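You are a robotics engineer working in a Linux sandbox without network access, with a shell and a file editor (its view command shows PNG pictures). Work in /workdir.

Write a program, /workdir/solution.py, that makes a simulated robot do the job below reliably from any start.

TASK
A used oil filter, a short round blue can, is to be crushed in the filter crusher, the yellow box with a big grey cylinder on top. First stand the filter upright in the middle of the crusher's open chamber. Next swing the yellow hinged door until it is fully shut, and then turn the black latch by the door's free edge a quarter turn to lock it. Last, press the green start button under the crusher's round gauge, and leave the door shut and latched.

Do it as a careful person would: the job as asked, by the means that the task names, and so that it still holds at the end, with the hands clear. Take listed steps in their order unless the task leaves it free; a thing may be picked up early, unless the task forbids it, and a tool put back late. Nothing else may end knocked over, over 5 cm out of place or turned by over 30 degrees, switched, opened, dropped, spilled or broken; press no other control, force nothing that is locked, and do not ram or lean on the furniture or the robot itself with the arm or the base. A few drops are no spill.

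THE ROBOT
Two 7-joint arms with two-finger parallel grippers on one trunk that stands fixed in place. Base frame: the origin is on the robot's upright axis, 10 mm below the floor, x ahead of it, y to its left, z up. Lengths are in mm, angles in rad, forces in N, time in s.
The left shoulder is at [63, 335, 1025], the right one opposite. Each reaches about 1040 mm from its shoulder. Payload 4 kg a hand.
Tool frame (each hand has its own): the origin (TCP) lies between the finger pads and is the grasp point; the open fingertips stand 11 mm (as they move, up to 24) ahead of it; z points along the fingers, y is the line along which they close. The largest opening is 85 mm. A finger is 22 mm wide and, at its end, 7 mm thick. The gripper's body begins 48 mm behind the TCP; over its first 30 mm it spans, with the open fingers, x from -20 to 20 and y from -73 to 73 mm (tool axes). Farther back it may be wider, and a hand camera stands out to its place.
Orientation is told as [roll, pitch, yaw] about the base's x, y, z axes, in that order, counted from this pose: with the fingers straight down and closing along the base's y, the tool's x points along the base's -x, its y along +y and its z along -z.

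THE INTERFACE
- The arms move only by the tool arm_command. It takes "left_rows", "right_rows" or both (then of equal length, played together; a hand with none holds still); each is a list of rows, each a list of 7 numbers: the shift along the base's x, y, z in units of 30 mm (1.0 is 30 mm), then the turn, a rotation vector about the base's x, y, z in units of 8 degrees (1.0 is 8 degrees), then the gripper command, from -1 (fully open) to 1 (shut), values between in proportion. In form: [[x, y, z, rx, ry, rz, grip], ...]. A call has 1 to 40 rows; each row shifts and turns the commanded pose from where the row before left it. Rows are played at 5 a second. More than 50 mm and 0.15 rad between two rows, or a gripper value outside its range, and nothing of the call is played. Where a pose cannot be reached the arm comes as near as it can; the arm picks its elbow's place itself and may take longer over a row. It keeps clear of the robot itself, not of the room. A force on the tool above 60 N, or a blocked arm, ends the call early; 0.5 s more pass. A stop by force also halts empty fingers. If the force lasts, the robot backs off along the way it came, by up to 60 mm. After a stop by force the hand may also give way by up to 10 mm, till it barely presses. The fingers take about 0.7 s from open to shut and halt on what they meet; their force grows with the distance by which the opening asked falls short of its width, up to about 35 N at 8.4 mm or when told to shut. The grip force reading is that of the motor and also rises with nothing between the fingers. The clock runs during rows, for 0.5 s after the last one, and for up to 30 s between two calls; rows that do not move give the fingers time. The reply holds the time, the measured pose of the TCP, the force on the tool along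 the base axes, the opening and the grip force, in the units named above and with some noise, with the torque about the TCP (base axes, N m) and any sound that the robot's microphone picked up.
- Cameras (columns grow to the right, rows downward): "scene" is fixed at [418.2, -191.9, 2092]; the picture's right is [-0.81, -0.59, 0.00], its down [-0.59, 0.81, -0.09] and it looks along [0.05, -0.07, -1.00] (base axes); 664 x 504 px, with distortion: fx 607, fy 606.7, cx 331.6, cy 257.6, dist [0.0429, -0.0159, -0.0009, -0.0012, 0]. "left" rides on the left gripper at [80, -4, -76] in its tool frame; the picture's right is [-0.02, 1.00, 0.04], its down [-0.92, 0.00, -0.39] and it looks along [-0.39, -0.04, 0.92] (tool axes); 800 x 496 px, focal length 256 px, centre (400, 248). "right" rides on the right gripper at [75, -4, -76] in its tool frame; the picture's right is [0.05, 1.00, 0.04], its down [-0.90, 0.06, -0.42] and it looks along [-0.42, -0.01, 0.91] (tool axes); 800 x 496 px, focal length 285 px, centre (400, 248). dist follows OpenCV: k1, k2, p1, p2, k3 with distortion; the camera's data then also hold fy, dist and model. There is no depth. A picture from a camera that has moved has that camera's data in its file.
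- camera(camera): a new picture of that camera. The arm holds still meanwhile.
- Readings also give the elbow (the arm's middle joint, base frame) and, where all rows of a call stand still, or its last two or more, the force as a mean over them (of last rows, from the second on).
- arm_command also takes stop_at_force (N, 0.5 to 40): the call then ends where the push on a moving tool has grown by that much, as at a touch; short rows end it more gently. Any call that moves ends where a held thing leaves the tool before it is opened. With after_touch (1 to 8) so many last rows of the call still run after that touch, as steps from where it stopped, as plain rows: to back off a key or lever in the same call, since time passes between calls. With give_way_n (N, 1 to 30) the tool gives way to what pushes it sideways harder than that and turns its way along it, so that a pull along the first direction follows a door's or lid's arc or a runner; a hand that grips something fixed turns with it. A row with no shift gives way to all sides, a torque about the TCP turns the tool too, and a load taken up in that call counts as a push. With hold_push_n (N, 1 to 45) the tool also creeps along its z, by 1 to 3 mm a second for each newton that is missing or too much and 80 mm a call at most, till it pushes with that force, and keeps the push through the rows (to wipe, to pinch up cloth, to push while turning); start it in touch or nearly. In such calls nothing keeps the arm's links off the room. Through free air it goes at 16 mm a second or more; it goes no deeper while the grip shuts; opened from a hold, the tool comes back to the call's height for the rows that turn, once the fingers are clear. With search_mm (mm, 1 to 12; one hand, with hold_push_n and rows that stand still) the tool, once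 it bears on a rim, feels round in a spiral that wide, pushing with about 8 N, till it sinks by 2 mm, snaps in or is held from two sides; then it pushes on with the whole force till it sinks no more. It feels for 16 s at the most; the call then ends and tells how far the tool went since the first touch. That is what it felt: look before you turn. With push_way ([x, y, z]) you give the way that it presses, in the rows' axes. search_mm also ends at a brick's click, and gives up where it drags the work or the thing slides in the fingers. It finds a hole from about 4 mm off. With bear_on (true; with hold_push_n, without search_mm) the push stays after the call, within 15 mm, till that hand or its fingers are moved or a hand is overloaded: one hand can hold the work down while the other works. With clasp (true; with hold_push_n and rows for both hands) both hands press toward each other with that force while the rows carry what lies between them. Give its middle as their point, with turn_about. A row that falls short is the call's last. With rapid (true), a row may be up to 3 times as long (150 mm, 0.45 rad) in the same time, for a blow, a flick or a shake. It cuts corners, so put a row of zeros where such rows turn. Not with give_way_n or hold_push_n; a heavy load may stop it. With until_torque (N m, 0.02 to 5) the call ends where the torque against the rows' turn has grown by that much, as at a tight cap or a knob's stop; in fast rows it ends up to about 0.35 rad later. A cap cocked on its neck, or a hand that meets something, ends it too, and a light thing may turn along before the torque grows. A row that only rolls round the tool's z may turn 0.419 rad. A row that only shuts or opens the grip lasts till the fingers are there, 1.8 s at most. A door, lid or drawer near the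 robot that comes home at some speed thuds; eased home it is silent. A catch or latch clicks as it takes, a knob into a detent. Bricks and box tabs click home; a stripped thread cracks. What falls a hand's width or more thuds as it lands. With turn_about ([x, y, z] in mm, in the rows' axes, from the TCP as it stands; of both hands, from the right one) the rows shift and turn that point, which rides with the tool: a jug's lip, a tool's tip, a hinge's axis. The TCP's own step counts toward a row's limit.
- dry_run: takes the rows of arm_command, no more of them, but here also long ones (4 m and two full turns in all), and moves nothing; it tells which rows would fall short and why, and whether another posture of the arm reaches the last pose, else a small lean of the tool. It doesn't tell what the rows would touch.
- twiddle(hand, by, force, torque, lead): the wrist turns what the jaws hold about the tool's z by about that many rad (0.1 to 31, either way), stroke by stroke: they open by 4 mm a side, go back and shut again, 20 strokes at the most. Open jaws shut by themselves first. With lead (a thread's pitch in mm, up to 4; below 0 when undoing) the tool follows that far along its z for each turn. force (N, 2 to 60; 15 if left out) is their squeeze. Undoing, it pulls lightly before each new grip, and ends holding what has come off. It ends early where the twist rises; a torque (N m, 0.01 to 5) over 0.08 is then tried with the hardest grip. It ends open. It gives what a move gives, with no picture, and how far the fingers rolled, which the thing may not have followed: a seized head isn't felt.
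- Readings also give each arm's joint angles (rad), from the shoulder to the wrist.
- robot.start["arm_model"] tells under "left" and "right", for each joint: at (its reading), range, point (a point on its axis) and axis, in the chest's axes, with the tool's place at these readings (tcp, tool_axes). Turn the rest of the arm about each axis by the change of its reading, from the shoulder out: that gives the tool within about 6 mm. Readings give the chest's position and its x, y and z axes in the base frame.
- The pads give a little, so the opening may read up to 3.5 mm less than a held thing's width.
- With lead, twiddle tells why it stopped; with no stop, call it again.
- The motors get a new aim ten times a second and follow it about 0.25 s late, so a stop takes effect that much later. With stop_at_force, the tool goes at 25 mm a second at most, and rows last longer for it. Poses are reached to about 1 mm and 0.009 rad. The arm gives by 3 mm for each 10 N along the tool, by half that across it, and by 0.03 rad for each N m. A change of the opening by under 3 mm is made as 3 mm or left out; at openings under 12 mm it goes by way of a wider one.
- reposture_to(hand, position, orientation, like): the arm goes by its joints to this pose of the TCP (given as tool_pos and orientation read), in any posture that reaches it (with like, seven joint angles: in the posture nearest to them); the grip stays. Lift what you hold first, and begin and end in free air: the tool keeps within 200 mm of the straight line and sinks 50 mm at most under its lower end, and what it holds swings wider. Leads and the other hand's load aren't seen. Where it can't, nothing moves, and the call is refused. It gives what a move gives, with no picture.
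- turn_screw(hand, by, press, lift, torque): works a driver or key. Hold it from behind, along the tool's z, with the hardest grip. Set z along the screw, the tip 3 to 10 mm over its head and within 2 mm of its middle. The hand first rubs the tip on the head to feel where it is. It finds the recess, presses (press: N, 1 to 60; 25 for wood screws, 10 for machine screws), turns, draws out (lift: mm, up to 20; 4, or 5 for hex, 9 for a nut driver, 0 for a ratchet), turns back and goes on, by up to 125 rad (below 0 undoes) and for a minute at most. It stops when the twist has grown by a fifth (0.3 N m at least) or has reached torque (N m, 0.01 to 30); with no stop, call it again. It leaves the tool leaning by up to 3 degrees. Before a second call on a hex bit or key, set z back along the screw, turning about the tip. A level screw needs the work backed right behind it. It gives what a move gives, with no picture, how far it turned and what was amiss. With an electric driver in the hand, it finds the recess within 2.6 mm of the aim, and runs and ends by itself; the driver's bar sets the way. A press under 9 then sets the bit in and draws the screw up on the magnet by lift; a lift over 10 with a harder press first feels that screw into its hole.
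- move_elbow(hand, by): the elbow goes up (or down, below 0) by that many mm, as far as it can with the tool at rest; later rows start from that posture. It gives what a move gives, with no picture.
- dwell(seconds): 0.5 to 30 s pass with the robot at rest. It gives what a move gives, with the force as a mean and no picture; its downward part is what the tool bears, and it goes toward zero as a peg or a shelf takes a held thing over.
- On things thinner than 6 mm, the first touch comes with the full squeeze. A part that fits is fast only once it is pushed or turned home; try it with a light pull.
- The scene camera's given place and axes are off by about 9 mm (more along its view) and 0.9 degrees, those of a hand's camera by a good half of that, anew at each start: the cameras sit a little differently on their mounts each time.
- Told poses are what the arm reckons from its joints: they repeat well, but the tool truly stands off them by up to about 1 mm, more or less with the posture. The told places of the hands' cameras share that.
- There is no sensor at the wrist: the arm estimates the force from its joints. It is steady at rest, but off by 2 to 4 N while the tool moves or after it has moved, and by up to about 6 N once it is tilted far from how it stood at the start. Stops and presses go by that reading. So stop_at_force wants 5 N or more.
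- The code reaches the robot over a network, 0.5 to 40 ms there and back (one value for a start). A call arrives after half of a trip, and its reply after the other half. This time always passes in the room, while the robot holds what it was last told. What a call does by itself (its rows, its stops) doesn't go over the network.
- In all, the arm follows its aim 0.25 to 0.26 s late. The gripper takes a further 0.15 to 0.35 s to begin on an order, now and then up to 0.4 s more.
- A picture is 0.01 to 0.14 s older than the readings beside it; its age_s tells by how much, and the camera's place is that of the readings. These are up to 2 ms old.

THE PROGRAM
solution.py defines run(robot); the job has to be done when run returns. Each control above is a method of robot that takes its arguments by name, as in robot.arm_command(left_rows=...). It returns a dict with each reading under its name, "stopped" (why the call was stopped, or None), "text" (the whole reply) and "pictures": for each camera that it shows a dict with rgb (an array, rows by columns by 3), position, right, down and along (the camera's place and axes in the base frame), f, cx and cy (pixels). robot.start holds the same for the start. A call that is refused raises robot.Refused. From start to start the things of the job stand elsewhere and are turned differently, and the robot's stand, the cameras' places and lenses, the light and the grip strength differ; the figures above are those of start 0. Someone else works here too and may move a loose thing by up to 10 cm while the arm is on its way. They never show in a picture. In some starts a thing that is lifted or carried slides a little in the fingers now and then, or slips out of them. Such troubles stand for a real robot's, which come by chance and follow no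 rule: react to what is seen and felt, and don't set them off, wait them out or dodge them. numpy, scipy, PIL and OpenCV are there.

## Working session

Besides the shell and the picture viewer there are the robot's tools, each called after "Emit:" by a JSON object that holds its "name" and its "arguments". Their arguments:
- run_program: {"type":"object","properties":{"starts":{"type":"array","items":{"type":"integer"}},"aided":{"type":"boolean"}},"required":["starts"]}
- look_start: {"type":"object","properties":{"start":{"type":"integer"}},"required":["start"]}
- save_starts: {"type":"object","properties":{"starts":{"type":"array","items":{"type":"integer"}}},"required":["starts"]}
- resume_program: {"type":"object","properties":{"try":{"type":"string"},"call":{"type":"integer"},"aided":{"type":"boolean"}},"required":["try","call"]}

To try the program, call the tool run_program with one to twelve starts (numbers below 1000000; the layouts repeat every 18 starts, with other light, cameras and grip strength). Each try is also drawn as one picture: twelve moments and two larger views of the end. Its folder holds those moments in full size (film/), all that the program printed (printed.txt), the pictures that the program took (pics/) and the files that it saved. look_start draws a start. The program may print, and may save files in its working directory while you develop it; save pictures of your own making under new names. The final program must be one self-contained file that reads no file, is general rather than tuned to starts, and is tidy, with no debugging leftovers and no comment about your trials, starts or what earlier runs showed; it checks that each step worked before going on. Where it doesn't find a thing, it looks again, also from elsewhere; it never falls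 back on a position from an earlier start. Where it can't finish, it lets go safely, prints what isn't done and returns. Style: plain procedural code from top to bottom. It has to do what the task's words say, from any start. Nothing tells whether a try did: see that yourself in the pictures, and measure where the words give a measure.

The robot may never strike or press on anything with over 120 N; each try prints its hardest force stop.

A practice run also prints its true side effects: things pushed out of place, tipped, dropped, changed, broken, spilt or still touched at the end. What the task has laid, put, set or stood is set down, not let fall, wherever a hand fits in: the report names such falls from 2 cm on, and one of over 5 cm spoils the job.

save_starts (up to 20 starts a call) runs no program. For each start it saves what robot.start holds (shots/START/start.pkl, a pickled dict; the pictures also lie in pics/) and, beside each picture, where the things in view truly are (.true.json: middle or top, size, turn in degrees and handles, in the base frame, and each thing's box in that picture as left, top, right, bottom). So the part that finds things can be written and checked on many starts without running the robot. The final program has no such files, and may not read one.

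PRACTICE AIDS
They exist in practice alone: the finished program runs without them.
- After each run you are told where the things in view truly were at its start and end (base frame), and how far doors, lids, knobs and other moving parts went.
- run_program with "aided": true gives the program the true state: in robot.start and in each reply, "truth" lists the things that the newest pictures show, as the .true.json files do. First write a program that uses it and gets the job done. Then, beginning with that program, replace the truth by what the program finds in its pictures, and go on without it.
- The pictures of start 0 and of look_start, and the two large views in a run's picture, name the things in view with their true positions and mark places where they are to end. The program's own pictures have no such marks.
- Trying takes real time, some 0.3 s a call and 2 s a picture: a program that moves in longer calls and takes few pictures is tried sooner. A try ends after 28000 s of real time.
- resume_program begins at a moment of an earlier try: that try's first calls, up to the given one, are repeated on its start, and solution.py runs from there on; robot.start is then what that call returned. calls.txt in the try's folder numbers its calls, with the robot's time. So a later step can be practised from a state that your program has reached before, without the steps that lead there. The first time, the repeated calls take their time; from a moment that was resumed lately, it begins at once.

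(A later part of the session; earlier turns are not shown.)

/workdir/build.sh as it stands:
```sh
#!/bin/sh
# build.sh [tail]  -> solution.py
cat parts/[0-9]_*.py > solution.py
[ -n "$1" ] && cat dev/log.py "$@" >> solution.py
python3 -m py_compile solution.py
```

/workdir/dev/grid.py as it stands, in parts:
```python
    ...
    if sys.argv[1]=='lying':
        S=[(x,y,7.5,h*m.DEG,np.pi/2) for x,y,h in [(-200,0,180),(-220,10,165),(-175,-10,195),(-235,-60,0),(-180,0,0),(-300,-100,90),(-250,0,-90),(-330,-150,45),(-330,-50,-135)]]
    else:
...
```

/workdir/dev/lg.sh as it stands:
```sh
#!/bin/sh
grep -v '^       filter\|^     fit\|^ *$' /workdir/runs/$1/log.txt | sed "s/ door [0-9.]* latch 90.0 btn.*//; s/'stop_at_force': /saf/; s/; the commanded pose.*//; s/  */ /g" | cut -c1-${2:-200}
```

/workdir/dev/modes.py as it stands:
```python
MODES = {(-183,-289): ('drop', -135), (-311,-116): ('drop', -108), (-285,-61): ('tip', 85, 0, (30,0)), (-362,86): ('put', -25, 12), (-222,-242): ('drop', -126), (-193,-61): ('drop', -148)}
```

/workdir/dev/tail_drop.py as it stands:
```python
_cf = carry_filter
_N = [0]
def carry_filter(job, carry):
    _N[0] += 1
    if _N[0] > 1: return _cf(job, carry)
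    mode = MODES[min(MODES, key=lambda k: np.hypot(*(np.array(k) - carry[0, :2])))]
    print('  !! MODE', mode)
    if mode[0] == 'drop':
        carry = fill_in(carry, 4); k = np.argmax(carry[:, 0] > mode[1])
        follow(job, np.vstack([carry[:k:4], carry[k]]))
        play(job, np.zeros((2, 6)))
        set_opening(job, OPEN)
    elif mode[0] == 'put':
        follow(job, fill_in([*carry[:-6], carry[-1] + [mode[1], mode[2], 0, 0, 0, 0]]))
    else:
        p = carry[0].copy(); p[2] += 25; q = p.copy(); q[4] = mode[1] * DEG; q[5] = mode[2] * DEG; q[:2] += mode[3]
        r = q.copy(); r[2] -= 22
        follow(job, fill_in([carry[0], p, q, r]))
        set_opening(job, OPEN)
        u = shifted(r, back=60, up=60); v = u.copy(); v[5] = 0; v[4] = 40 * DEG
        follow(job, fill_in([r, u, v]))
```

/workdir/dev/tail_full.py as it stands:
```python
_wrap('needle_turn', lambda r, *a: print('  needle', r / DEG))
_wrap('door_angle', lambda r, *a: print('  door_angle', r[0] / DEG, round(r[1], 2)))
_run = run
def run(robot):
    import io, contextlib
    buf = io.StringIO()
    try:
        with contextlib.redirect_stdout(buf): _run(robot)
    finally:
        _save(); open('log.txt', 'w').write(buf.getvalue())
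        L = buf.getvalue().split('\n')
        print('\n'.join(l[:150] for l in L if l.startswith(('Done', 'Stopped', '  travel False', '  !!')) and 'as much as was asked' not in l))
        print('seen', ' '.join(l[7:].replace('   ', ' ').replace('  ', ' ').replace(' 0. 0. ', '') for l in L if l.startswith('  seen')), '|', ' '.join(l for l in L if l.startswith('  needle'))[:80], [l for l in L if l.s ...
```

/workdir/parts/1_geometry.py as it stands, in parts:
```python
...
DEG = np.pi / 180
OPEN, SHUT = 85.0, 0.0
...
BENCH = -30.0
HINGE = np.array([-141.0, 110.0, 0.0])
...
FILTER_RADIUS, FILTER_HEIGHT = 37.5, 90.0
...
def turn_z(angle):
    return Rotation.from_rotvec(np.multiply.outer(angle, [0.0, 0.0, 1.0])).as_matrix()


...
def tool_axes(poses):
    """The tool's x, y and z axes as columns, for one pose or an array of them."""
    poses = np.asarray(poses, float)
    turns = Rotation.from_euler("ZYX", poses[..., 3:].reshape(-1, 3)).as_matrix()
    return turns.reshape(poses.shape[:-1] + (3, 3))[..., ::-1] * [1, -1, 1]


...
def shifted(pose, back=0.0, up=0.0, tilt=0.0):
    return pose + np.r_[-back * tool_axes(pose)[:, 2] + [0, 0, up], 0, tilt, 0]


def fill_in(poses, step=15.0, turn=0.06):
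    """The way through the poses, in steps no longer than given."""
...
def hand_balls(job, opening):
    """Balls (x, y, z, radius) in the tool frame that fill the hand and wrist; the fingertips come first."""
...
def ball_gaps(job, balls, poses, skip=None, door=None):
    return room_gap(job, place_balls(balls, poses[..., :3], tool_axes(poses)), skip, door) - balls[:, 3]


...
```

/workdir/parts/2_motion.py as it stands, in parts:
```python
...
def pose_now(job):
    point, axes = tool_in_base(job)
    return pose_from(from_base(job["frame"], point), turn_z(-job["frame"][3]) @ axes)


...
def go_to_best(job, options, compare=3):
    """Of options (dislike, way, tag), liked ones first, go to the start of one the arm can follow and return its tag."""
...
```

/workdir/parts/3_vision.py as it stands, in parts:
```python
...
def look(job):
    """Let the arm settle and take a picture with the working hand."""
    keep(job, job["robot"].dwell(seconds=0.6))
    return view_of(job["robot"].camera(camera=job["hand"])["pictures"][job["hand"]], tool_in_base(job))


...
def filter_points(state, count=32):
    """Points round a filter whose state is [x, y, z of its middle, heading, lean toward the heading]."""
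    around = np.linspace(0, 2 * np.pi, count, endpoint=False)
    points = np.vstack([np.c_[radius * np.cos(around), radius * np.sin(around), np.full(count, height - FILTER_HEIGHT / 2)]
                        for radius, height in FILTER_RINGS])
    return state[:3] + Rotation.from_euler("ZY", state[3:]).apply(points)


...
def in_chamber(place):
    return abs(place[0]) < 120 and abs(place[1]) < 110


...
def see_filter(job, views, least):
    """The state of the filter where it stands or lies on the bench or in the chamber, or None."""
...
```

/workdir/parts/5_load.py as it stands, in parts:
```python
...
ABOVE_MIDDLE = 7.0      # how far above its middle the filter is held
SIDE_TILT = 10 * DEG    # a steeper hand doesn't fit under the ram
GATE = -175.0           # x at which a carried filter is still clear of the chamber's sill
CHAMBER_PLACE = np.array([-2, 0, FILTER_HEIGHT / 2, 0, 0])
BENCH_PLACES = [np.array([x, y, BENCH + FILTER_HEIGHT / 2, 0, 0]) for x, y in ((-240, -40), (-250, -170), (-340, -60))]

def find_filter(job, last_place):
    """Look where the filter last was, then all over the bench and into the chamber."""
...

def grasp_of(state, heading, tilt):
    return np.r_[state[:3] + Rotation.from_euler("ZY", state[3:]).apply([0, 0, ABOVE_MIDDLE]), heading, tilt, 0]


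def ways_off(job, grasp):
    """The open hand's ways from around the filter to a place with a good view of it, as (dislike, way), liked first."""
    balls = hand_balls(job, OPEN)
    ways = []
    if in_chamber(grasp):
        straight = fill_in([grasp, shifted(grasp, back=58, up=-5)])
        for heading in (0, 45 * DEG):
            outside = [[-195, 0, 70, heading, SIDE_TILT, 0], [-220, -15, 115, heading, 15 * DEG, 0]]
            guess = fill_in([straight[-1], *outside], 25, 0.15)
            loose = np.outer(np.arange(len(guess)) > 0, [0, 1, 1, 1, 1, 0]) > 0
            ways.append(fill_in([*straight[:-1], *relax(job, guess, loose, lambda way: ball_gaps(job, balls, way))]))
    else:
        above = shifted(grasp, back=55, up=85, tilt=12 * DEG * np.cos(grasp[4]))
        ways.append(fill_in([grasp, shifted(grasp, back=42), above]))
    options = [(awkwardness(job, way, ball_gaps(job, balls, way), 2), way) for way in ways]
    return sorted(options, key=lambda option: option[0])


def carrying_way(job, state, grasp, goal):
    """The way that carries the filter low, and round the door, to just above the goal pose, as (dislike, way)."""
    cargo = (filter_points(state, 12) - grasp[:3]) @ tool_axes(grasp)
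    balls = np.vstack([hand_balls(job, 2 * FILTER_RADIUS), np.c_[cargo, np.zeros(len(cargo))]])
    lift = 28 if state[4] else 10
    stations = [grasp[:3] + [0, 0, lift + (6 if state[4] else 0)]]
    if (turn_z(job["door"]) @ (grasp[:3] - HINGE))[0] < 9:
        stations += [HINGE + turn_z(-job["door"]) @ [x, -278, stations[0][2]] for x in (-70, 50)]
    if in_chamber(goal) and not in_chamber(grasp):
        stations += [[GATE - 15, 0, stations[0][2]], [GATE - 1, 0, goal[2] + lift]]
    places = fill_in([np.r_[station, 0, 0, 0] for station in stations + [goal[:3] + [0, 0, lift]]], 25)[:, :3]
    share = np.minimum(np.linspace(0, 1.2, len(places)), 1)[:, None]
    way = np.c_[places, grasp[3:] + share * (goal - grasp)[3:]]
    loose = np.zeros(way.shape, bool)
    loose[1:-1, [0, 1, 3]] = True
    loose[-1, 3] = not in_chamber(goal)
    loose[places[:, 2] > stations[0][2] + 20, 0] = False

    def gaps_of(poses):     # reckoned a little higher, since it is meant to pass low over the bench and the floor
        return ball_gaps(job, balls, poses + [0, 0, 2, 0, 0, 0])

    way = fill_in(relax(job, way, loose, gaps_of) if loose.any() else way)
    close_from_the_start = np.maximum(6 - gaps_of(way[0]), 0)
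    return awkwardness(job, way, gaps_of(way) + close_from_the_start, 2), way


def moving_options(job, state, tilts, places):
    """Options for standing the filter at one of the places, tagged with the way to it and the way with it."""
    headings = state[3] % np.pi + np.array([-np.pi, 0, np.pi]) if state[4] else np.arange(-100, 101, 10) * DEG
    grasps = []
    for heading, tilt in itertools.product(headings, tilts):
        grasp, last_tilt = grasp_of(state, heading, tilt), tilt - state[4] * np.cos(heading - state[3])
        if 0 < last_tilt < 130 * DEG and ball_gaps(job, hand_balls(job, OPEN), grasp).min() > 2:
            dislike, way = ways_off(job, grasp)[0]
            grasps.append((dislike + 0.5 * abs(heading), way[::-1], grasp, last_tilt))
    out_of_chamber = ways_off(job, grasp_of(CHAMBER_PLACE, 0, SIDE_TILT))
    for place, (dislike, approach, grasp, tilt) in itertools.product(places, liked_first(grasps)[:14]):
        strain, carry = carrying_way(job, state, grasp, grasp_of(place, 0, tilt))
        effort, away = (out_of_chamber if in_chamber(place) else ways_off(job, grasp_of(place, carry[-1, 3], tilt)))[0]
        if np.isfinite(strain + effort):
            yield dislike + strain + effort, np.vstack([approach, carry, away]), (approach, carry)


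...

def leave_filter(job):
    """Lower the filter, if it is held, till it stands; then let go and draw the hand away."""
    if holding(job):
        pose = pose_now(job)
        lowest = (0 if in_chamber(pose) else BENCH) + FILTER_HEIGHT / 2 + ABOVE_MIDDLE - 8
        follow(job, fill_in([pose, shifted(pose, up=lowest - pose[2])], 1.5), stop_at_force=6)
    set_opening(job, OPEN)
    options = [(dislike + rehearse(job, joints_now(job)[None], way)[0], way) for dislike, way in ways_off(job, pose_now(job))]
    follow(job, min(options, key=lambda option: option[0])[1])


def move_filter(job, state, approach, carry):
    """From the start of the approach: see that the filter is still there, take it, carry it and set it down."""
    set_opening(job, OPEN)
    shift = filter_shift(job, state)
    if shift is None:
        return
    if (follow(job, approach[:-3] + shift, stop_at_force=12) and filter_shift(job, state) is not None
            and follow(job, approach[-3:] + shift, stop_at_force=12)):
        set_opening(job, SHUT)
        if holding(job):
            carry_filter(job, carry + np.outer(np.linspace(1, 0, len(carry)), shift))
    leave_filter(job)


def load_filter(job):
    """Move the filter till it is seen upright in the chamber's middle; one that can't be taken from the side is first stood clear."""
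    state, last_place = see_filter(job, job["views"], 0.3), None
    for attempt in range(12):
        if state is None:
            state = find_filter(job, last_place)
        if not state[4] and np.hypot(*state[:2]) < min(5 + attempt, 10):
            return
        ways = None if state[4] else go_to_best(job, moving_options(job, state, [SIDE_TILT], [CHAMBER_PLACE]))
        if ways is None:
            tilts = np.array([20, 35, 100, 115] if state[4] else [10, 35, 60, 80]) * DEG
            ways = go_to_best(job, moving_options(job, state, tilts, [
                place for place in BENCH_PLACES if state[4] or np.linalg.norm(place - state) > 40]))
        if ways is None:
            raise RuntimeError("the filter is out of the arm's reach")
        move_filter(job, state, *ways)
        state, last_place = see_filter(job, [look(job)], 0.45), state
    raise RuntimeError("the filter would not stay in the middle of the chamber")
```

```bash
cd /workdir && python3 - <<'E'
p='parts/5_load.py';s=open(p).read()
s=s.replace("""BENCH_PLACES = [np.array([x, y, BENCH + FILTER_HEIGHT / 2, 0, 0]) for x, y in ((-240, -40), (-250, -170), (-340, -60))]""",
"""CLEAR_SPOTS = [(-330, -90), (-240, -40), (-250, -170)]""")
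s=s.replace("""    lift = 28 if state[4] else 10
    stations = [grasp[:3] + [0, 0, lift + (6 if state[4] else 0)]]
    if (turn_z(job["door"]) @ (grasp[:3] - HINGE))[0] < 9:
        stations += [HINGE + turn_z(-job["door"]) @ [x, -278, stations[0][2]] for x in (-70, 50)]
    if in_chamber(goal) and not in_chamber(grasp):
        stations += [[GATE - 15, 0, stations[0][2]], [GATE - 1, 0, goal[2] + lift]]
    places = fill_in([np.r_[station, 0, 0, 0] for station in stations + [goal[:3] + [0, 0, lift]]], 25)[:, :3]
""","""    lift = [0, 0, 10 if goal[4] == grasp[4] else 34]
    stations, low = [grasp[:3] + lift], min(grasp[2], goal[2]) + lift[2]
    if (turn_z(job["door"]) @ (grasp[:3] - HINGE))[0] < 9:
        stations += [HINGE + turn_z(-job["door"]) @ [x, -278, low] for x in (-70, 50)]
    if in_chamber(goal) != in_chamber(grasp):
        stations += [[GATE - 15, 0, low], [GATE, 0, low - BENCH]][::1 if in_chamber(goal) else -1]
    places = fill_in([np.r_[station, 0, 0, 0] for station in stations + [goal[:3] + lift]], 25)[:, :3]
""")
s=s.replace("loose[places[:, 2] > stations[0][2] + 20, 0] = False","loose[places[:, 2] > low + 20, 0] = False")
s=s.replace("GATE = -175.0 ","GATE = -176.0 ")
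s=s.replace('''    """Options for standing the filter at one of the places, tagged with the way to it and the way with it."""''','''    """Options for bringing the filter into one of the given states, tagged with the way to it and the way with it."""''')
s=s.replace("""        grasp, last_tilt = grasp_of(state, heading, tilt), tilt - state[4] * np.cos(heading - state[3])
""","""        grasp = grasp_of(state, heading, tilt)
        last_tilt = tilt + (places[0][4] - state[4]) * np.cos(heading - state[3])
""")
s=s.replace("+ FILTER_HEIGHT / 2 + ABOVE_MIDDLE - 8","+ FILTER_RADIUS - 6")
a=s.index('def load_filter')
s=s[:a]+'''def next_moves(state):
    """What to do with the filter as (tilts of the hand, places): load it or stand it up, else get it into the open."""
    def clear_places(lean):
        return [np.array([x, y, BENCH + (FILTER_RADIUS if lean else FILTER_HEIGHT / 2), 0, lean])
                for x, y in CLEAR_SPOTS if lean != state[4] or np.hypot(x - state[0], y - state[1]) > 40]

    yield (np.radians([20, 35, 100, 115]), clear_places(0)) if state[4] else ([SIDE_TILT], [CHAMBER_PLACE])
    yield np.radians([10, 20, 35, 60, 80]), clear_places(state[4])


def load_filter(job):
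    """Move the filter till it is seen upright in the chamber's middle."""
    state, last_place = see_filter(job, job["views"], 0.3), None
    for attempt in range(12):
        if state is None:
            state = find_filter(job, last_place)
        if not state[4] and np.hypot(*state[:2]) < min(6 + attempt, 11):
            return
        for tilts, places in next_moves(state):
            ways = go_to_best(job, moving_options(job, state, tilts, places))
            if ways:
                break
        else:
            raise RuntimeError("the filter is out of the arm's reach")
        last_place = move_filter(job, state, *ways)
        state = see_filter(job, [look(job)], 0.5)
    raise RuntimeError("the filter would not stay in the middle of the chamber")
'''
s=s.replace('''    """From the start of the approach: see that the filter is still there, take it, carry it and set it down."""''','''    """See that the filter is still there, take it, carry it and set it down; gives the place where it was left."""''')
s=s.replace("""    if shift is None:
        return
""","""    if shift is None:
        return state
""").replace("""shift))
    leave_filter(job)
""","""shift))
    place = pose_now(job)
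    leave_filter(job)
    return place
""")
open(p,'w').write(s)
E
sed -i 's/(-330,-50,-135)\]\]/(-337,-90,0),(-323,-90,180)]]+[(-50,0,37.5,3.1,np.pi\/2),(-20,10,37.5,.2,np.pi\/2)]/' dev/grid.py
export OMP_NUM_THREADS=1; timeout 560 python3 dev/grid.py lying 0 7 12 > /tmp/a.txt 2>&1 & timeout 560 python3 dev/grid.py lying 1 10 13 >/tmp/b.txt 2>&1; wait; paste /tmp/a.txt /tmp/b.txt | expand -t 62
```

```text
0 [-200    0] 180 [180 115] -> [-330  -90   -1   25] 3s       1 [-200    0] 180 [180 115] -> [-330  -90   -4   25] 3s
0 [-220   10] 165 [165 115] -> [-250 -170   -1   25] 4s       1 [-220   10] 165 [165 115] -> [-240  -40    0   25] 4s
0 [-175  -10] 195 [195 115] -> [-330  -90   -2   25] 4s       1 [-175  -10] 195 [195 115] -> [-330  -90   -4   25] 4s
0 [-235  -60] 0 [ 0 60] -> [-323  -90    0   60] 1s           1 [-235  -60] 0 [ 0 35] -> [-323  -90    0   35] 1s
0 [-180    0] 0 [ 0 35] -> [-323  -90    0   35] 1s           1 [-180    0] 0 [ 0 60] -> [-323  -90    0   60] 2s
0 [-300 -100] 90 [ 90 100] -> [-240  -40    0   10] 2s        1 [-300 -100] 90 [ 90 100] -> [-240  -40    0   10] 2s
0 [-250    0] -90 [-90 115] -> [-250 -170   -1   25] 3s       1 [-250    0] -90 [-90 115] -> [-240  -40    0   25] 4s
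0 [-330 -150] 45 [ 45 100] -> [-240  -40    0   10] 1s        1 [-330 -150] 45 [ 45 100] -> [-240  -40    0   10] 2s
0 [-337  -90] 0 [  0 100] -> [-240  -40    0   10] 1s         1 [-337  -90] 0 [  0 100] -> [-240  -40    0   10] 1s
0 [-323  -90] 180 [180 115] -> [-330  -90    0   25] 3s       Traceback (most recent call last):
0 [-50   0] 178 [-2 20] -> [-323  -90    0   20] 14s            File "/workdir/dev/grid.py", line 24, in <module>
0 [-20  10] 11 FAIL 0s                                            for st in S:print(n,np.round(st[:2]),round(st[3]/m.DEG),trial(m,rb,job,st),flush=True)
7 [-200    0] 180 [180 115] -> [-250 -170   28   25] 3s                                                                   ~~~~~^^^^^^^^^^^^^
7 [-220   10] 165 [165 100] -> [-330  -90   47   10] 2s         File "/workdir/dev/grid.py", line 11, in trial
7 [-175  -10] 195 [195 115] -> [-330  -90   48   25] 3s           try:m.load_filter(job);r='done'
7 [-235  -60] 0 [ 0 80] -> [-323  -90    0   80] 2s                   ~~~~~~~~~~~~~^^^^^
7 [-180    0] 0 [ 0 60] -> [-243 -170    3   60] 3s             File "/workdir/solution.py", line 971, in load_filter
7 [-300 -100] 90 [ 90 100] -> [-250 -170   27   10] 3s          File "/workdir/solution.py", line 394, in go_to_best
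7 [-250    0] -90 [-90 115] -> [-250 -170   35   25] 4s           for dislike, way, tag in itertools.islice(options, 25):
7 [-330 -150] 45 [ 45 100] -> [-250 -170   27   10] 3s                                     ~~~~~~~~~~~~~~~~^^^^^^^^^^^^^
Traceback (most recent call last):                              File "/workdir/solution.py", line 886, in moving_options
  File "/workdir/dev/grid.py", line 24, in <module>             File "/workdir/solution.py", line 869, in carrying_way
    for st in S:print(n,np.round(st[:2]),round(st[3]/m.DEG),trial(m,rb,job,st),flush=True)                                    File "/workdir/solution.py", line 432, in relax
  File "/workdir/dev/grid.py", line 11, in trial                              ~~~~~~~~~~~~~^^^^^^^^^^^^^^^^^^^^^^^^^^^^^^^^^^^^^^^^^^^^^^^^^^^^^^^^^^^^^^^^^^^^^^^^^^^
    try:m.load_filter(job);r='done'                                                         x_scale=50, ftol=1e-3, max_nfev=30).x)[1]
        ~~~~~~~~~~~~~^^^^^                                                                  ^^^^^^^^^^^^^^^^^^^^^^^^^^^^^^^^^^^
  File "/workdir/solution.py", line 394, in go_to_best            return func(*args, **kwargs)
  File "/workdir/solution.py", line 886, in moving_options                     gtol, max_nfev, x_scale, loss_function, tr_solver,
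  File "/workdir/solution.py", line 869, in carrying_way                       tr_options.copy(), verbose, callback=callback_wrapped)
    return bent(least_squares(troubles, np.zeros(loose.sum()), jac_sparsity=(ahead == 0) | (ahead == 1),                        return trf_no_bounds(
IndexError: index 1 is out of bounds for axis 1 with size 1   
```

```bash
cd /workdir && sed -i 's/ if loose.any() else way)/ if loose.sum() > 1 else way)/' parts/5_load.py
export OMP_NUM_THREADS=1; timeout 560 python3 dev/grid.py lying 7 12 > /tmp/a.txt 2>&1 & timeout 560 python3 dev/grid.py lying 10 13 >/tmp/b.txt 2>&1; wait; paste /tmp/a.txt /tmp/b.txt | expand -t 62 | cut -c1-130 | head -30
```

```text
7 [-200    0] 180 [180 115] -> [-250 -170   28   25] 4s       10 [-200    0] 180 [180 115] -> [-330  -90   -2   25] 3s
7 [-220   10] 165 [165 100] -> [-330  -90   47   10] 3s       10 [-220   10] 165 FAIL 0s
7 [-175  -10] 195 [195 115] -> [-330  -90   48   25] 4s       10 [-175  -10] 195 [195 115] -> [-330  -90   -3   25] 4s
7 [-235  -60] 0 [ 0 80] -> [-323  -90    0   80] 3s           10 [-235  -60] 0 [ 0 20] -> [-323  -90    0   20] 1s
7 [-180    0] 0 [ 0 60] -> [-243 -170    3   60] 4s           10 [-180    0] 0 [ 0 35] -> [-323  -90    0   35] 1s
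7 [-300 -100] 90 [ 90 100] -> [-250 -170   27   10] 3s        10 [-300 -100] 90 [ 90 100] -> [-240  -40    0   10] 2s
7 [-250    0] -90 [-90 115] -> [-250 -170   35   25] 5s       10 [-250    0] -90 [-90 115] -> [-240  -40    0   25] 3s
7 [-330 -150] 45 [ 45 100] -> [-250 -170   27   10] 4s        10 [-330 -150] 45 [ 45 100] -> [-240  -40    0   10] 2s
7 [-337  -90] 0 [  0 100] -> [-250 -170   29   10] 2s         10 [-337  -90] 0 [  0 100] -> [-240  -40    0   10] 1s
7 [-323  -90] 180 [180 100] -> [-250 -170   27   10] 3s       10 [-323  -90] 180 [-180  115] -> [-330  -90    0   25] 2s
7 [-50   0] 178 FAIL 19s                                      10 [-50   0] 178 [-2 20] -> [-233  -40    0   20] 18s
7 [-20  10] 11 FAIL 4s                                        10 [-20  10] 11 FAIL 0s
12 [-200    0] 180 [180 115] -> [-240  -40   -3   25] 3s      13 [-200    0] 180 [ 0 20] -> [-330  -90   -1  110] 3s
12 [-220   10] 165 FAIL 0s                                    13 [-220   10] 165 [-15  20] -> [-330  -90   -1  110] 3s
12 [-175  -10] 195 [-165  115] -> [-240  -40    7   25] 4s    13 [-175  -10] 195 [15 20] -> [-330  -90   -3  110] 4s
12 [-235  -60] 0 [ 0 60] -> [-323  -90    0   60] 1s          13 [-235  -60] 0 [ 0 60] -> [-323  -90    0   60] 1s
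12 [-180    0] 0 [ 0 35] -> [-323  -90    0   35] 1s          13 [-180    0] 0 [ 0 60] -> [-323  -90    0   60] 2s
12 [-300 -100] 90 [ 90 100] -> [-240  -40    0   10] 2s       13 [-300 -100] 90 [ 90 100] -> [-240  -40  -14   10] 3s
12 [-250    0] -90 [-90 115] -> [-330  -90    0   25] 2s      13 [-250    0] -90 [-90 115] -> [-330  -90  -22   25] 4s
12 [-330 -150] 45 [ 45 100] -> [-240  -40    0   10] 1s       13 [-330 -150] 45 [ 45 100] -> [-240  -40  -13   10] 2s
12 [-337  -90] 0 [  0 100] -> [-240  -40    0   10] 1s        13 [-337  -90] 0 [  0 100] -> [-240  -40   -9   10] 1s
12 [-323  -90] 180 [-180  115] -> [-240  -40    0   25] 3s    13 [-323  -90] 180 [180 115] -> [-240  -40   -6   25] 3s
12 [-50   0] 178 [-2 20] -> [-233  -40    0   20] 18s         13 [-50   0] 178 [-2 20] -> [-323  -90  -24   20] 20s
12 [-20  10] 11 FAIL 0s                                       13 [-20  10] 11 FAIL 0s
```

```bash
cd /workdir; export OMP_NUM_THREADS=1; timeout 560 python3 dev/grid.py up 0 1 2 3 4 5 6 7 8 > /tmp/a.txt 2>&1 & timeout 560 python3 dev/grid.py up 9 10 11 12 13 14 15 16 17 >/tmp/b.txt 2>&1; wait; paste /tmp/a.txt /tmp/b.txt | expand -t 62 | cut -c1-130 | head -60
```

```text
0 [ -83. -289.] 0 [ 0 10] -> [-2  0  0 10] 2s                 9 [-421. -176.] 0 [-50  10] -> [-2  0  0 10] 3s
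0 [-233. -202.] 0 [-10  10] -> [-2  0  0 10] 1s               9 [-412. -275.] 0 [-60  10] -> [-2  0  0 10] 3s
0 [-283. -289.] 0 [30 10] -> [-2  0  0 10] 1s                 9 [-320. -316.] 0 [-50  10] -> [-2  0  0 10] 2s
1 [-257.  -32.] 0 [ 0 10] -> [-2  0  0 10] 2s                 9 [-239. -258.] 0 [30 10] -> [-2  0  0 10] 1s
1 [-357.  -28.] 0 [-10  10] -> [-2  0  0 10] 2s               9 [-249. -158.] 0 [-20  10] -> [-2  0  0 10] 2s
1 [-411. -112.] 0 [-30  10] -> [-2  0  0 10] 2s               9 [-340. -117.] 0 [-30  10] -> [-2  0  0 10] 2s
1 [-365. -201.] 0 [50 10] -> [-2  0  0 10] 2s                 10 [-369. -116.] 0 [-20  10] -> [-2  0  0 10] 2s
1 [-265. -205.] 0 [30 10] -> [-2  0  0 10] 1s                 10 [-280. -161.] 0 [30 10] -> [-2  0  0 10] 2s
1 [-211. -121.] 0 [-10  10] -> [-2  0  0 10] 2s               10 [-196. -107.] 0 [ 0 10] -> [-2  0  0 10] 1s
2 [-384.  -24.] 0 [-30  10] -> [-2  0  0 10] 2s               10 [-202.   -7.] 0 [ 0 10] -> [-2  0  0 10] 1s
2 [-401. -197.] 0 [-40  10] -> [-2  0  0 10] 2s               10 [-291.   39.] 0 [20 10] -> [-2  0  0 10] 1s
2 [-301. -206.] 0 [40 10] -> [-2  0  0 10] 2s                 10 [-375.  -16.] 0 [-10  10] -> [-2  0  0 10] 2s
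2 [-243. -125.] 0 [-10  10] -> [-2  0  0 10] 2s               11 [-288. -268.] 0 [-40  10] -> [-2  0  0 10] 2s
2 [-285.  -34.] 0 [-10  10] -> [-2  0  0 10] 2s               11 [-201. -218.] 0 [30 10] -> [-2  0  0 10] 2s
3 [-343.  -73.] 0 [-30  10] -> [-2  0  0 10] 2s               11 [-202. -118.] 0 [-10  10] -> [-2  0  0 10] 2s
3 [-281.    6.] 0 [-10  10] -> [-2  0  0 10] 2s               11 [-289.  -68.] 0 [-20  10] -> [-2  0  0 10] 3s
3 [-417.  113.] 0 [-10  10] -> [-2  0  0 10] 3s               11 [-375. -119.] 0 [-30  10] -> [-2  0  0 10] 3s
4 [-419. -195.] 0 [-50  10] -> [-2  0  0 10] 2s               11 [-375. -219.] 0 [50 10] -> [-2  0  0 10] 2s
4 [-321. -213.] 0 [-40  10] -> [-2  0  0 10] 1s               12 [-137. -296.] 0 [ 0 10] -> [-2  0  0 10] 1s
4 [-256. -138.] 0 [-20  10] -> [-2  0  0 10] 2s               12 [-217. -143.] 0 [ 0 10] -> [-2  0  0 10] 2s
4 [-289.  -43.] 0 [-10  10] -> [-2  0  0 10] 2s               12 [-306. -189.] 0 [40 10] -> [-2  0  0 10] 2s
4 [-387.  -24.] 0 [-20  10] -> [-2  0  0 10] 2s               12 [-310. -289.] 0 [30 10] -> [-2  0  0 10] 2s
5 [-334.  -10.] 0 [ 0 10] -> [-2  0  0 10] 2s                 13 [-246. -197.] 0 [40 10] -> [-2  0  0 10] 1s
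5 [-265.   62.] 0 [ 0 10] -> [-2  0  0 10] 2s                 13 [-328. -139.] 0 [-40  10] -> [-2  0  0 10] 3s
5 [-391.  182.] 0 [ 0 10] -> [-2  0  0 10] 4s                 13 [-419. -181.] 0 [60 10] -> [-2  0  0 10] 2s
6 [-270. -109.] 0 [-30  10] -> [-2  0  0 10] 2s               13 [-428. -281.] 0 [40 10] -> [-2  0  0 10] 3s
6 [-293.  -11.] 0 [-10  10] -> [-2  0  0 10] 2s               13 [-255. -296.] 0 [-50  10] -> [-2  0  0 10] 3s
6 [-389.   16.] 0 [-10  10] -> [-2  0  0 10] 2s               14 [-271.   76.] 0 [40 10] -> [-2  0  0 10] 1s
6 [-342. -178.] 0 [-40  10] -> [-2  0  0 10] 3s               14 [-285.  -23.] 0 [-10  10] -> [-2  0  0 10] 2s
7 [-382.   52.] 0 [90 10] -> [-2  0  0 10] 4s                 14 [-206.  -84.] 0 [ 0 10] -> [-2  0  0 10] 1s
7 [-363.  -46.] 0 [70 10] -> [-2  0  0 10] 4s                 15 [-368. -149.] 0 [-40  10] -> [-2  0  0 10] 2s
7 [-269.  -79.] 0 [50 10] -> [-2  0  0 10] 3s                 15 [-386. -247.] 0 [-60  10] -> [-2  0  0 10] 2s
7 [-193.  -13.] 0 [50 10] -> [-2  0  0 10] 2s                 15 [-310. -312.] 0 [-60  10] -> [-2  0  0 10] 3s
8 [-396.  282.] 0 [70 10] -> [-2  0  0 10] 1s                 15 [-216. -279.] 0 [-40  10] -> [-2  0  0 10] 2s
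8 [-367.   84.] 0 [60 10] -> [-2  0  0 10] 1s                 15 [-197. -181.] 0 [-30  10] -> [-2  0  0 10] 2s
8 [-304.  245.] 0 FAIL 0s                                     15 [-273. -116.] 0 [-30  10] -> [-2  0  0 10] 2s
                                                              16 [-289.  -90.] 0 [-20  10] -> [-2  0  0 10] 2s
                                                              16 [-216. -159.] 0 [-10  10] -> [-2  0  0 10] 1s
                                                              16 [-170.   36.] 0 [10 10] -> [-2  0  0 10] 1s
                                                              16 [-266.    7.] 0 [ 0 10] -> [-2  0  0 10] 2s
                                                              17 [-303. -225.] 0 [-40  10] -> [-2  0  0 10] 2s
                                                              17 [-206. -200.] 0 [-20  10] -> [-2  0  0 10] 2s
                                                              17 [-178. -104.] 0 [ 0 10] -> [-2  0  0 10] 2s
                                                              17 [-248.  -32.] 0 [-10  10] -> [-2  0  0 10] 1s
                                                              17 [-345.  -57.] 0 [-20  10] -> [-2  0  0 10] 2s
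                                                              17 [-372. -153.] 0 [-40  10] -> [-2  0  0 10] 2s
```

```bash
cd /workdir && python3 - <<'E'
p='parts/5_load.py';s=open(p).read()
a=s.index('    headings = state[3] % np.pi');b=s.index('    out_of_chamber =')
s=s[:a]+'''    balls, grasps = hand_balls(job, OPEN), []
    for heading, tilt in itertools.product(np.arange(-190, 191, 10) * DEG, tilts):
        grasp = grasp_of(state, heading, tilt)
        along = np.cos(heading - state[3]) if state[4] else 1       # a lying filter is taken in line with its axis
        last_tilt = tilt + (places[0][4] - state[4]) * np.sign(along)
        if abs(along) > 0.975 and 0 < last_tilt < 130 * DEG and ball_gaps(job, balls, grasp).min() > 2:
            dislike, way = ways_off(job, grasp)[0]
            grasps.append((dislike + 0.5 * abs(heading) + 30 * (1 - abs(along)), way[::-1], grasp, last_tilt))
'''+s[b:]
open(p,'w').write(s)
E
sed -i 's/(-220,10,165)/(-220,10,165),(-221,10.5,172),(-215,14,175)/' dev/grid.py
export OMP_NUM_THREADS=1; timeout 560 python3 dev/grid.py lying 12 > /tmp/a.txt 2>&1 & timeout 560 python3 dev/grid.py lying 10 >/tmp/b.txt 2>&1; wait; paste /tmp/a.txt /tmp/b.txt | expand -t 62 | cut -c1-130 | head -30; ./build.sh dev/modes.py dev/tail_drop.py dev/tail_full.py
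```

```text
12 [-200    0] 180 [180 115] -> [-330  -90   -1   25] 3s      10 [-200    0] 180 [180 115] -> [-330  -90   -2   25] 4s
12 [-220   10] 165 FAIL 0s                                    10 [-220   10] 165 [170 115] -> [-250 -170   -1   25] 3s
12 [-221.   10.] 172 [180 115] -> [-330  -90    0   25] 3s    10 [-221.   10.] 172 [180 115] -> [-330  -90   -1   25] 3s
12 [-215   14] 175 [180 115] -> [-330  -90    0   25] 3s      10 [-215   14] 175 [180 115] -> [-330  -90   -2   25] 3s
12 [-175  -10] 195 [190 115] -> [-330  -90   -2   25] 3s      10 [-175  -10] 195 [190 115] -> [-330  -90   -2   25] 3s
12 [-235  -60] 0 [ 0 60] -> [-323  -90    0   60] 1s          10 [-235  -60] 0 [ 0 20] -> [-323  -90    0   20] 0s
12 [-180    0] 0 [ 0 35] -> [-323  -90    0   35] 1s          10 [-180    0] 0 [ 0 20] -> [-323  -90    0   20] 1s
12 [-300 -100] 90 [ 90 115] -> [-330  -90    0   25] 1s       10 [-300 -100] 90 [ 90 115] -> [-330  -90    0   25] 1s
12 [-250    0] -90 [-100  115] -> [-330  -90    0   25] 2s    10 [-250    0] -90 [-100  115] -> [-330  -90    0   25] 2s
12 [-330 -150] 45 [ 40 100] -> [-240  -40    0   10] 1s       10 [-330 -150] 45 [ 50 100] -> [-240  -40    0   10] 1s
12 [-337  -90] 0 [  0 100] -> [-240  -40    0   10] 1s        10 [-337  -90] 0 [  0 100] -> [-330  -90    0   10] 1s
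12 [-323  -90] 180 [180 115] -> [-330  -90    0   25] 2s      10 [-323  -90] 180 [-180  115] -> [-330  -90    0   25] 2s
12 [-50   0] 178 [ 0 20] -> [-323  -90    0   20] 3s          10 [-50   0] 178 [ 0 20] -> [-323  -90    0   20] 3s
12 [-20  10] 11 FAIL 0s                                       10 [-20  10] 11 FAIL 0s
```

Emit:
{"name": "run_program", "arguments": {"starts": [0,10,12], "aided": true}}

```text
start 0: the program ran to its end; ended at 256 s after 117 calls; force stops 0; side effects: none; picture: runs/014_start0/film.png
truly, at the start (base frame, mm): used oil filter middle [729.0, -311.0, 915.0], turned 131.0 degrees; filter crusher chamber top [891.0, -10.0, 920.0], turned -86.0 degrees; filter crusher door middle [629.0, 104.0, 1012.0], turned to 105.6 degrees (shut 0.0, open 110.0); filter crusher door latch middle [746.0, -148.0, 1111.0], turned to 90.0 degrees (shut 0.0, open 90.0); filter crusher start button middle [776.0, -174.0, 960.0], slid to -0.0 (shut 0.0, open 5.0)
truly, at the end (base frame, mm): used oil filter middle [891.0, -8.0, 945.0], turned -31.0 degrees; filter crusher chamber top [891.0, -10.0, 920.0], turned -86.0 degrees; filter crusher door middle [759.0, -24.0, 1012.0], turned to -0.0 degrees (shut 0.0, open 110.0); filter crusher door latch middle [745.0, -143.0, 1106.0], turned to -0.0 degrees (shut 0.0, open 90.0); filter crusher start button middle [776.0, -174.0, 960.0], slid to -0.0 (shut 0.0, open 5.0); oil filter crusher gauge needle middle [759.0, -169.0, 1034.0], turned to 0.0 degrees (shut 0.0, open 270.0); crusher ram middle [891.0, -10.0, 1101.0], slid to 0.1 (shut 0.0, open 85.0); filter dome middle [891.0, -8.0, 946.0], slid to 38.0 (shut 0.0, open 38.0); coolant jug middle [491.0, 765.0, 960.0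], turned -176.0 degrees
truly, parts that move: filter crusher door turns from 0 (shut) to 110 (open) degrees: 105.6 at the start, 0 to 105.6 on the way, -0 at the end; filter crusher door latch turns from 0 (shut) to 90 (open) degrees: 90 at the start, -0 to 90 on the way, -0 at the end; filter crusher start button slides from 0 (shut) to 5 (open) mm: -0 at the start, -0 to 3.2 on the way, -0 at the end; filter dome slides from 0 (shut) to 38 (open) mm: 0 at the start, 0 to 38 on the way, 38 at the end; oil filter crusher gauge needle turns from 0 (shut) to 270 (open) degrees: -0 at the start, -0 to 168 on the way, 0 at the end; crusher ram slides from 0 (shut) to 85 (open) mm: 0.1 at the start, 0.1 to 79.6 on the way, 0.1 at the end
  !! MODE ('drop', -135)
  !! 202.2 ['heard: click']
Done: the filter is in the chamber, the door is shut and latched, and the crusher was started.
seen [-184.2 -289.1 15.  0.  0. ] [-184.8 -289.4 15.  0.  0. ] [-184.5 -288.4 15.  0.  0. ] None [-219.5 -0.9 7.5 3.1 1.6] [-220.3 -0.1 7.5 3.1 1.6] [-221. -0.3 7.5 3.1 1.6] [-331.8 -88.7 15.  0.  0. ] [-331.6 -88.7 15.  0.  0. ] [-331.8 -88.2 15.  0.  0. ] [-1.1 0.8 45.] |   needle 168.0   needle 0.0 ['  door_angle -0.25 0.5']

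start 10: the program ran to its end; ended at 298 s after 167 calls; force stops 0; side effects: old filter tipped; picture: runs/014_start10/film.png
truly, at the start (base frame, mm): used oil filter middle [645.0, -119.0, 900.0], turned -61.0 degrees; filter crusher chamber top [924.0, -33.0, 905.0], turned -85.0 degrees; filter crusher door middle [659.0, 54.0, 997.0], turned to 94.4 degrees (shut 0.0, open 110.0); filter crusher door latch middle [780.0, -174.0, 1096.0], turned to 90.0 degrees (shut 0.0, open 90.0); filter crusher start button middle [811.0, -199.0, 945.0], slid to -0.0 (shut 0.0, open 5.0); filter dome middle [645.0, -119.0, 939.0], slid to 0.0 (shut 0.0, open 38.0)
truly, at the end (base frame, mm): used oil filter middle [603.0, -152.0, 912.0], turned -86.0 degrees; filter crusher chamber top [924.0, -33.0, 905.0], turned -85.0 degrees; filter crusher door middle [659.0, 54.0, 997.0], turned to 94.4 degrees (shut 0.0, open 110.0); filter crusher door latch middle [780.0, -174.0, 1096.0], turned to 90.0 degrees (shut 0.0, open 90.0); filter crusher start button middle [811.0, -199.0, 945.0], slid to -0.0 (shut 0.0, open 5.0); filter dome middle [642.0, -150.0, 912.0], slid to 0.0 (shut 0.0, open 38.0); oil filter crusher gauge needle middle [794.0, -194.0, 1019.0], turned to -0.0 degrees (shut 0.0, open 270.0); crusher ram middle [924.0, -33.0, 1086.0], slid to 0.1 (shut 0.0, open 85.0)
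truly, parts that move: filter crusher door turns from 0 (shut) to 110 (open) degrees: 94.4 at the start, 94.4 to 94.4 on the way, 94.4 at the end; filter crusher door latch turns from 0 (shut) to 90 (open) degrees: 90 at the start, 90 to 90 on the way, 90 at the end; filter crusher start button slides from 0 (shut) to 5 (open) mm: -0 at the start, -0 to -0 on the way, -0 at the end; filter dome slides from 0 (shut) to 38 (open) mm: 0 at the start, 0 to 0 on the way, 0 at the end; oil filter crusher gauge needle turns from 0 (shut) to 270 (open) degrees: -0 at the start, -0 to -0 on the way, -0 at the end; crusher ram slides from 0 (shut) to 85 (open) mm: 0.1 at the start, 0.1 to 0.1 on the way, 0.1 at the end
  !! MODE ('tip', 85, 0, (30, 0))
Stopped: the filter would not stay in the middle of the chamber. Not done: stand the filter in the chamber; shut the door; lock the latch; press the s
seen [-285.3 -60.9 15.  0.  0. ] [-285.6 -61. 15.  0.  0. ] [-285.6 -60.8 15.  0.  0. ] [-241.8 -62.5 7.5 -0.  1.6] [-242.6 -62.5 7.5 6.3 1.6] [-241.9 -62.5 7.5 0.  1.6] [-311.6 -89.6 7.5 0.  1.6] [-311.9 -89.5 7.5 6.3 1.6] [-311.5 -90.2 7.5 0.  1.6] [-300.3 -90.4 7.5 -0.  1.6] [-300.4 -90.1 7.5 6.3 1.6] [-300.1 -90.6 7.5 0.  1.6] [-288.3 -89.4 7.5 -0.  1.6] [-288.3 -89.6 7.5 -0.  1.6] [-288. -90.1 7.5 -0.  1.6] [-309.1 -89.5 7.5 -0.  1.6] [-308.7 -89.7 7.5 0.  1.6] [-308.4 -90.  7.5 -0.  1.6] [-297.1 -88.6 7.5 -0.  1.6] [-297.2 -88.  7.5 -0.  1.6] [-297. -88.5 7.5 -0.  1.6] [-285.8 -88.2 7.5 0.  1.6] [-286. -87.5 7.5 -0.  1.6] [-285.8 -87.9 7.5 -0.  1.6] [-312. -90.9 7.5 -0.  1.6] [-312.1 -91.3 7.5 -0.  1.6] [-311.6 -91.3 7.5 -0.  1.6] [-301.1 -89.9 7.5 -0.  1.6] [-301.4 -89.9 7.5 6.2 1.6] [-300.6 -90.  7.5 -0.  1.6] [-290. -89.3 7.5 -0.  1.6] [-290. -89.4 7.5 -0.  1.6] [-289.9 -89.2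 7.5 -0.  1.6] [-277.7 -88.3 7.5 -0.  1.6] [-277.5 -88.1 7.5 -0.  1.6] [-277.5 -88.6 7.5 -0.  1.6] [-311.4 -90.2 7.5 -0.  1.6] |  ['  door_angle 94.0 0.4']

start 12: the program ran to its end; ended at 242 s after 113 calls; force stops 0; side effects: none; picture: runs/014_start12/film.png
truly, at the start (base frame, mm): used oil filter middle [686.0, -309.0, 905.0], turned 7.0 degrees; filter crusher chamber top [899.0, -59.0, 910.0], turned -88.0 degrees; filter crusher door middle [640.0, 39.0, 1002.0], turned to 92.2 degrees (shut 0.0, open 110.0); filter crusher door latch middle [748.0, -191.0, 1101.0], turned to 90.0 degrees (shut 0.0, open 90.0); filter crusher start button middle [778.0, -218.0, 950.0], slid to -0.0 (shut 0.0, open 5.0)
truly, at the end (base frame, mm): used oil filter middle [897.0, -61.0, 935.0], turned -157.0 degrees; filter crusher chamber top [899.0, -59.0, 910.0], turned -88.0 degrees; filter crusher door middle [766.0, -68.0, 1002.0], turned to -0.0 degrees (shut 0.0, open 110.0); filter crusher door latch middle [748.0, -186.0, 1096.0], turned to -0.0 degrees (shut 0.0, open 90.0); filter crusher start button middle [778.0, -218.0, 950.0], slid to -0.0 (shut 0.0, open 5.0); oil filter crusher gauge needle middle [761.0, -213.0, 1024.0], turned to 0.0 degrees (shut 0.0, open 270.0); crusher ram middle [899.0, -59.0, 1091.0], slid to 0.1 (shut 0.0, open 85.0); filter dome middle [897.0, -61.0, 936.0], slid to 38.0 (shut 0.0, open 38.0)
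truly, parts that move: filter crusher door turns from 0 (shut) to 110 (open) degrees: 92.2 at the start, -0 to 92.2 on the way, -0 at the end; filter crusher door latch turns from 0 (shut) to 90 (open) degrees: 90 at the start, -0 to 90 on the way, -0 at the end; filter crusher start button slides from 0 (shut) to 5 (open) mm: -0 at the start, -0 to 3 on the way, -0 at the end; oil filter crusher gauge needle turns from 0 (shut) to 270 (open) degrees: -0 at the start, -0 to 168 on the way, 0 at the end; filter dome slides from 0 (shut) to 38 (open) mm: 0 at the start, 0 to 38 on the way, 38 at the end; crusher ram slides from 0 (shut) to 85 (open) mm: 0.1 at the start, 0.1 to 79.6 on the way, 0.1 at the end
  !! MODE ('drop', -126)
Done: the filter is in the chamber, the door is shut and latched, and the crusher was started.
seen [-221.4 -243.4 15.  0.  0. ] [-221.9 -242.1 15.  0.  0. ] [-222.5 -242.3 15.  0.  0. ] [-199.7 14.2 7.5 -0.  1.6] [-202.4 15.6 7.5 3.2 1.6] [-202.5 14.9 7.5 3.1 1.6] [-204.3 15.7 7.5 3.1 1.6] [-205.3 15.3 7.5 3.1 1.6] [-332.8 -89.7 15.  0.  0. ] [-333. -89.7 15.  0.  0. ] [-333. -89.7 15.  0.  0. ] [-2.6 -1.7 45.] |   needle 171.0   needle 0.0 ['  door_angle -0.5 0.61']
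```

```bash
cd /workdir && dev/lg.sh 014_start10 220 | sed -n '22,58p'
```

```text
 look 6 t 75.4 [-302.6 -62.1 276.2 0.3 49.7 0.1] q [ 0.8 0.2 0.5 1.4 0.1 0.9 -0.3]
 seen [-241.8 -62.5 7.5 -0. 1.6]
 look 7 t 82.0 [-286.7 -62.8 110.9 0.2 31.4 0.2] q [ 1.2 0.5 0.9 2. 0. -0.2 -0.5]
 seen [-242.6 -62.5 7.5 6.3 1.6]
 play 8 {saf12} True t 86.9 [-275.5 -62.6 22. 0. 20.1 0. ] w 84.8 F [ 2.2 -2.2 0.9] M [0.2 0.1 0.4] | filter [-260.4 -62.2 7. ]
 look 8 t 88.0 [-275.4 -62.7 22. 0. 20.1 -0. ] q [ 1.1 0.9 0.8 2.2 -0.2 -0.8 -0.6]
 seen [-241.9 -62.5 7.5 0. 1.6]
 play 3 {saf12} True t 90.7 [-237. -62.5 7.6 0. 20.2 -0. ] w 85.1 F [ 1.4 -1.6 4.4] M [0.1 0.6 0.4] | filter [-251.3 -62. 7. ]
 play 3 {} True t 92.4 [-235.9 -63.3 7.8 0. 19.9 0. ] w 75.5 F [ 1.3 -1.8 1.5] M [0.1 0.3 0.3] | filter [-242.4 -62.8 7. ]
 play 9 {saf20} True t 96.9 [-323.4 -90.5 17.7 0. 20.1 0.1] w 75.5 F [ 3. -0.6 -1.4] M [0.1 0.5 0.2] | filter [-330. -89.4 17. ]
 !! 99.6 ["stopped in row 11 (right hand): the force on the tool changed by as much as was asked
 play 12 {saf6} False t 99.6 [-323.4 -90.7 7.8 0. 19.9 0. ] w 75.2 F [ 2.3 -1.7 -0.1] M [0. 0.1 0.4] | filter [-330. -90.4 7. ]
 play 3 {} True t 101.1 [-323.3 -90.7 7.9 -0. 19.9 0. ] w 85.1 F [ 2.3 -1.6 -0.1] M [0. 0.1 0.3] | filter [-330. -90.4 7. ]
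 play 11 {} True t 103.9 [-375.7 -90.3 111.4 0.1 31.5 0.2] w 85.1 F [ 3.7 0.2 -0.3] M [ 0. 0.3 -0. ] | filter [-330. -90.4 7. ]
 look 9 t 105.0 [-375.4 -90.1 111.4 -0.1 31.4 0.1] q [ 1.4 0.4 1.1 2.3 -0.2 -0.3 -0.3]
 seen [-311.6 -89.6 7.5 0. 1.6]
 look 10 t 109.3 [-349.3 -89.4 124.1 0. 44.8 0. ] q [ 1.2 0.3 1. 2. -0.1 0.2 -0.2]
 seen [-311.9 -89.5 7.5 6.3 1.6]
 play 8 {saf12} True t 114.2 [-340.1 -89.9 31.9 -0.2 35.2 -0.1] w 85.1 F [ 3.4 -2.1 1.9] M [0.2 0.5 0.4] | filter [-330. -90.4 7. ]
 look 11 t 115.3 [-340.1 -89.9 32.2 -0.3 35.2 -0.1] q [ 1. 0.5 0.6 2.3 -0.2 -0.4 -0.3]
 seen [-311.5 -90.2 7.5 0. 1.6]
 !! 118.3 ["stopped in row 3 (right hand): the force on the tool changed by as much as was asked
 play 3 {saf12} False t 118.3 [-305.5 -88.8 16.2 0.1 35.1 0.5] w 85.1 F [ 2.4 -1.7 0. ] M [0.2 0.3 0.2] | filter [-319. -90.3 7. ]
 play 11 {} True t 121.1 [-351. -88.4 133. -0.3 44.8 0.1] w 85.1 F [ 2.6 -0.3 -0.4] M [-0. 0.4 -0. ] | filter [-319. -90.3 7. ]
 look 12 t 122.2 [-350.7 -88.1 133.3 -0.2 44.8 0.2] q [ 1.3 0.3 1.1 2. -0.2 0.2 -0.1]
 seen [-300.3 -90.4 7.5 -0. 1.6]
 look 13 t 125.2 [-338.3 -90.7 124.4 0.2 44.8 0.2] q [ 1.2 0.3 0.9 2. -0.2 0.2 -0.1]
 seen [-300.4 -90.1 7.5 6.3 1.6]
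 play 8 {saf12} True t 130.2 [-327.7 -90.7 31.4 -0.1 35.3 0.1] w 85.1 F [ 0.9 -2.2 1.8] M [0.2 0.5 0.4] | filter [-319. -90.3 7. ]
 look 14 t 131.3 [-327.6 -90.2 32.5 -0.1 35.3 0.1] q [ 0.9 0.5 0.6 2.2 -0.2 -0.4 -0.2]
 seen [-300.1 -90.6 7.5 0. 1.6]
 !! 134.4 ["stopped in row 3 (right hand): the force on the tool changed by as much as was asked
 play 3 {saf12} False t 134.4 [-292.8 -89.6 15.5 0.1 35.3 0.4] w 85.1 F [ 0.9 -2.2 0.8] M [0.1 0.2 0.2] | filter [-306.9 -89.4 7. ]
 play 11 {} True t 137.2 [-337.8 -89.4 132.5 0.6 45.1 0.7] w 85.1 F [ 2.7 -0.6 0.5] M [0.1 0.4 0.1] | filter [-306.9 -89.4 7. ]
 look 15 t 138.3 [-337.6 -89.4 132.2 0.6 45. 0.7] q [ 1.2 0.3 1. 2. -0.2 0.2 -0.1]
 seen [-288.3 -89.4 7.5 -0. 1.6]
 look 16 t 142.6 [-332.6 -89. 111.2 -0.3 31.4 -0.2] q [ 1.2 0.4 0.9 2.2 -0.3 -0.3 -0.1]
```

```bash
cd /workdir && python3 - <<'E'
p='parts/5_load.py';s=open(p).read()
a=s.index('def grasp_of');b=s.index('def ways_off')
s=s[:a]+'''def grasp_of(state, heading, tilt):
    """The pose that holds the filter on its axis, or as deep as the palm allows."""
    grasp = np.r_[state[:3] + Rotation.from_euler("ZY", state[3:]).apply([0, 0, ABOVE_MIDDLE]), heading, tilt, 0]
    depth = ((grasp[:3] - filter_points(state)) @ tool_axes(grasp)[:, 2]).max()
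    return shifted(grasp, back=max(depth - 45, 0))


'''+s[b:]
open(p,'w').write(s)
E
cat > dev/modes.py <<'E'
MODES = {(-288,20): ('drop', -141), (-311,-116): ('drop', -143), (-285,-61): ('tip', 85, 0, (30,0)), (-362,86): ('drop', -121), (-337,-238): ('drop', -131)}
E
./build.sh dev/modes.py dev/tail_drop.py dev/tail_full.py
```

```text
(no output)
```

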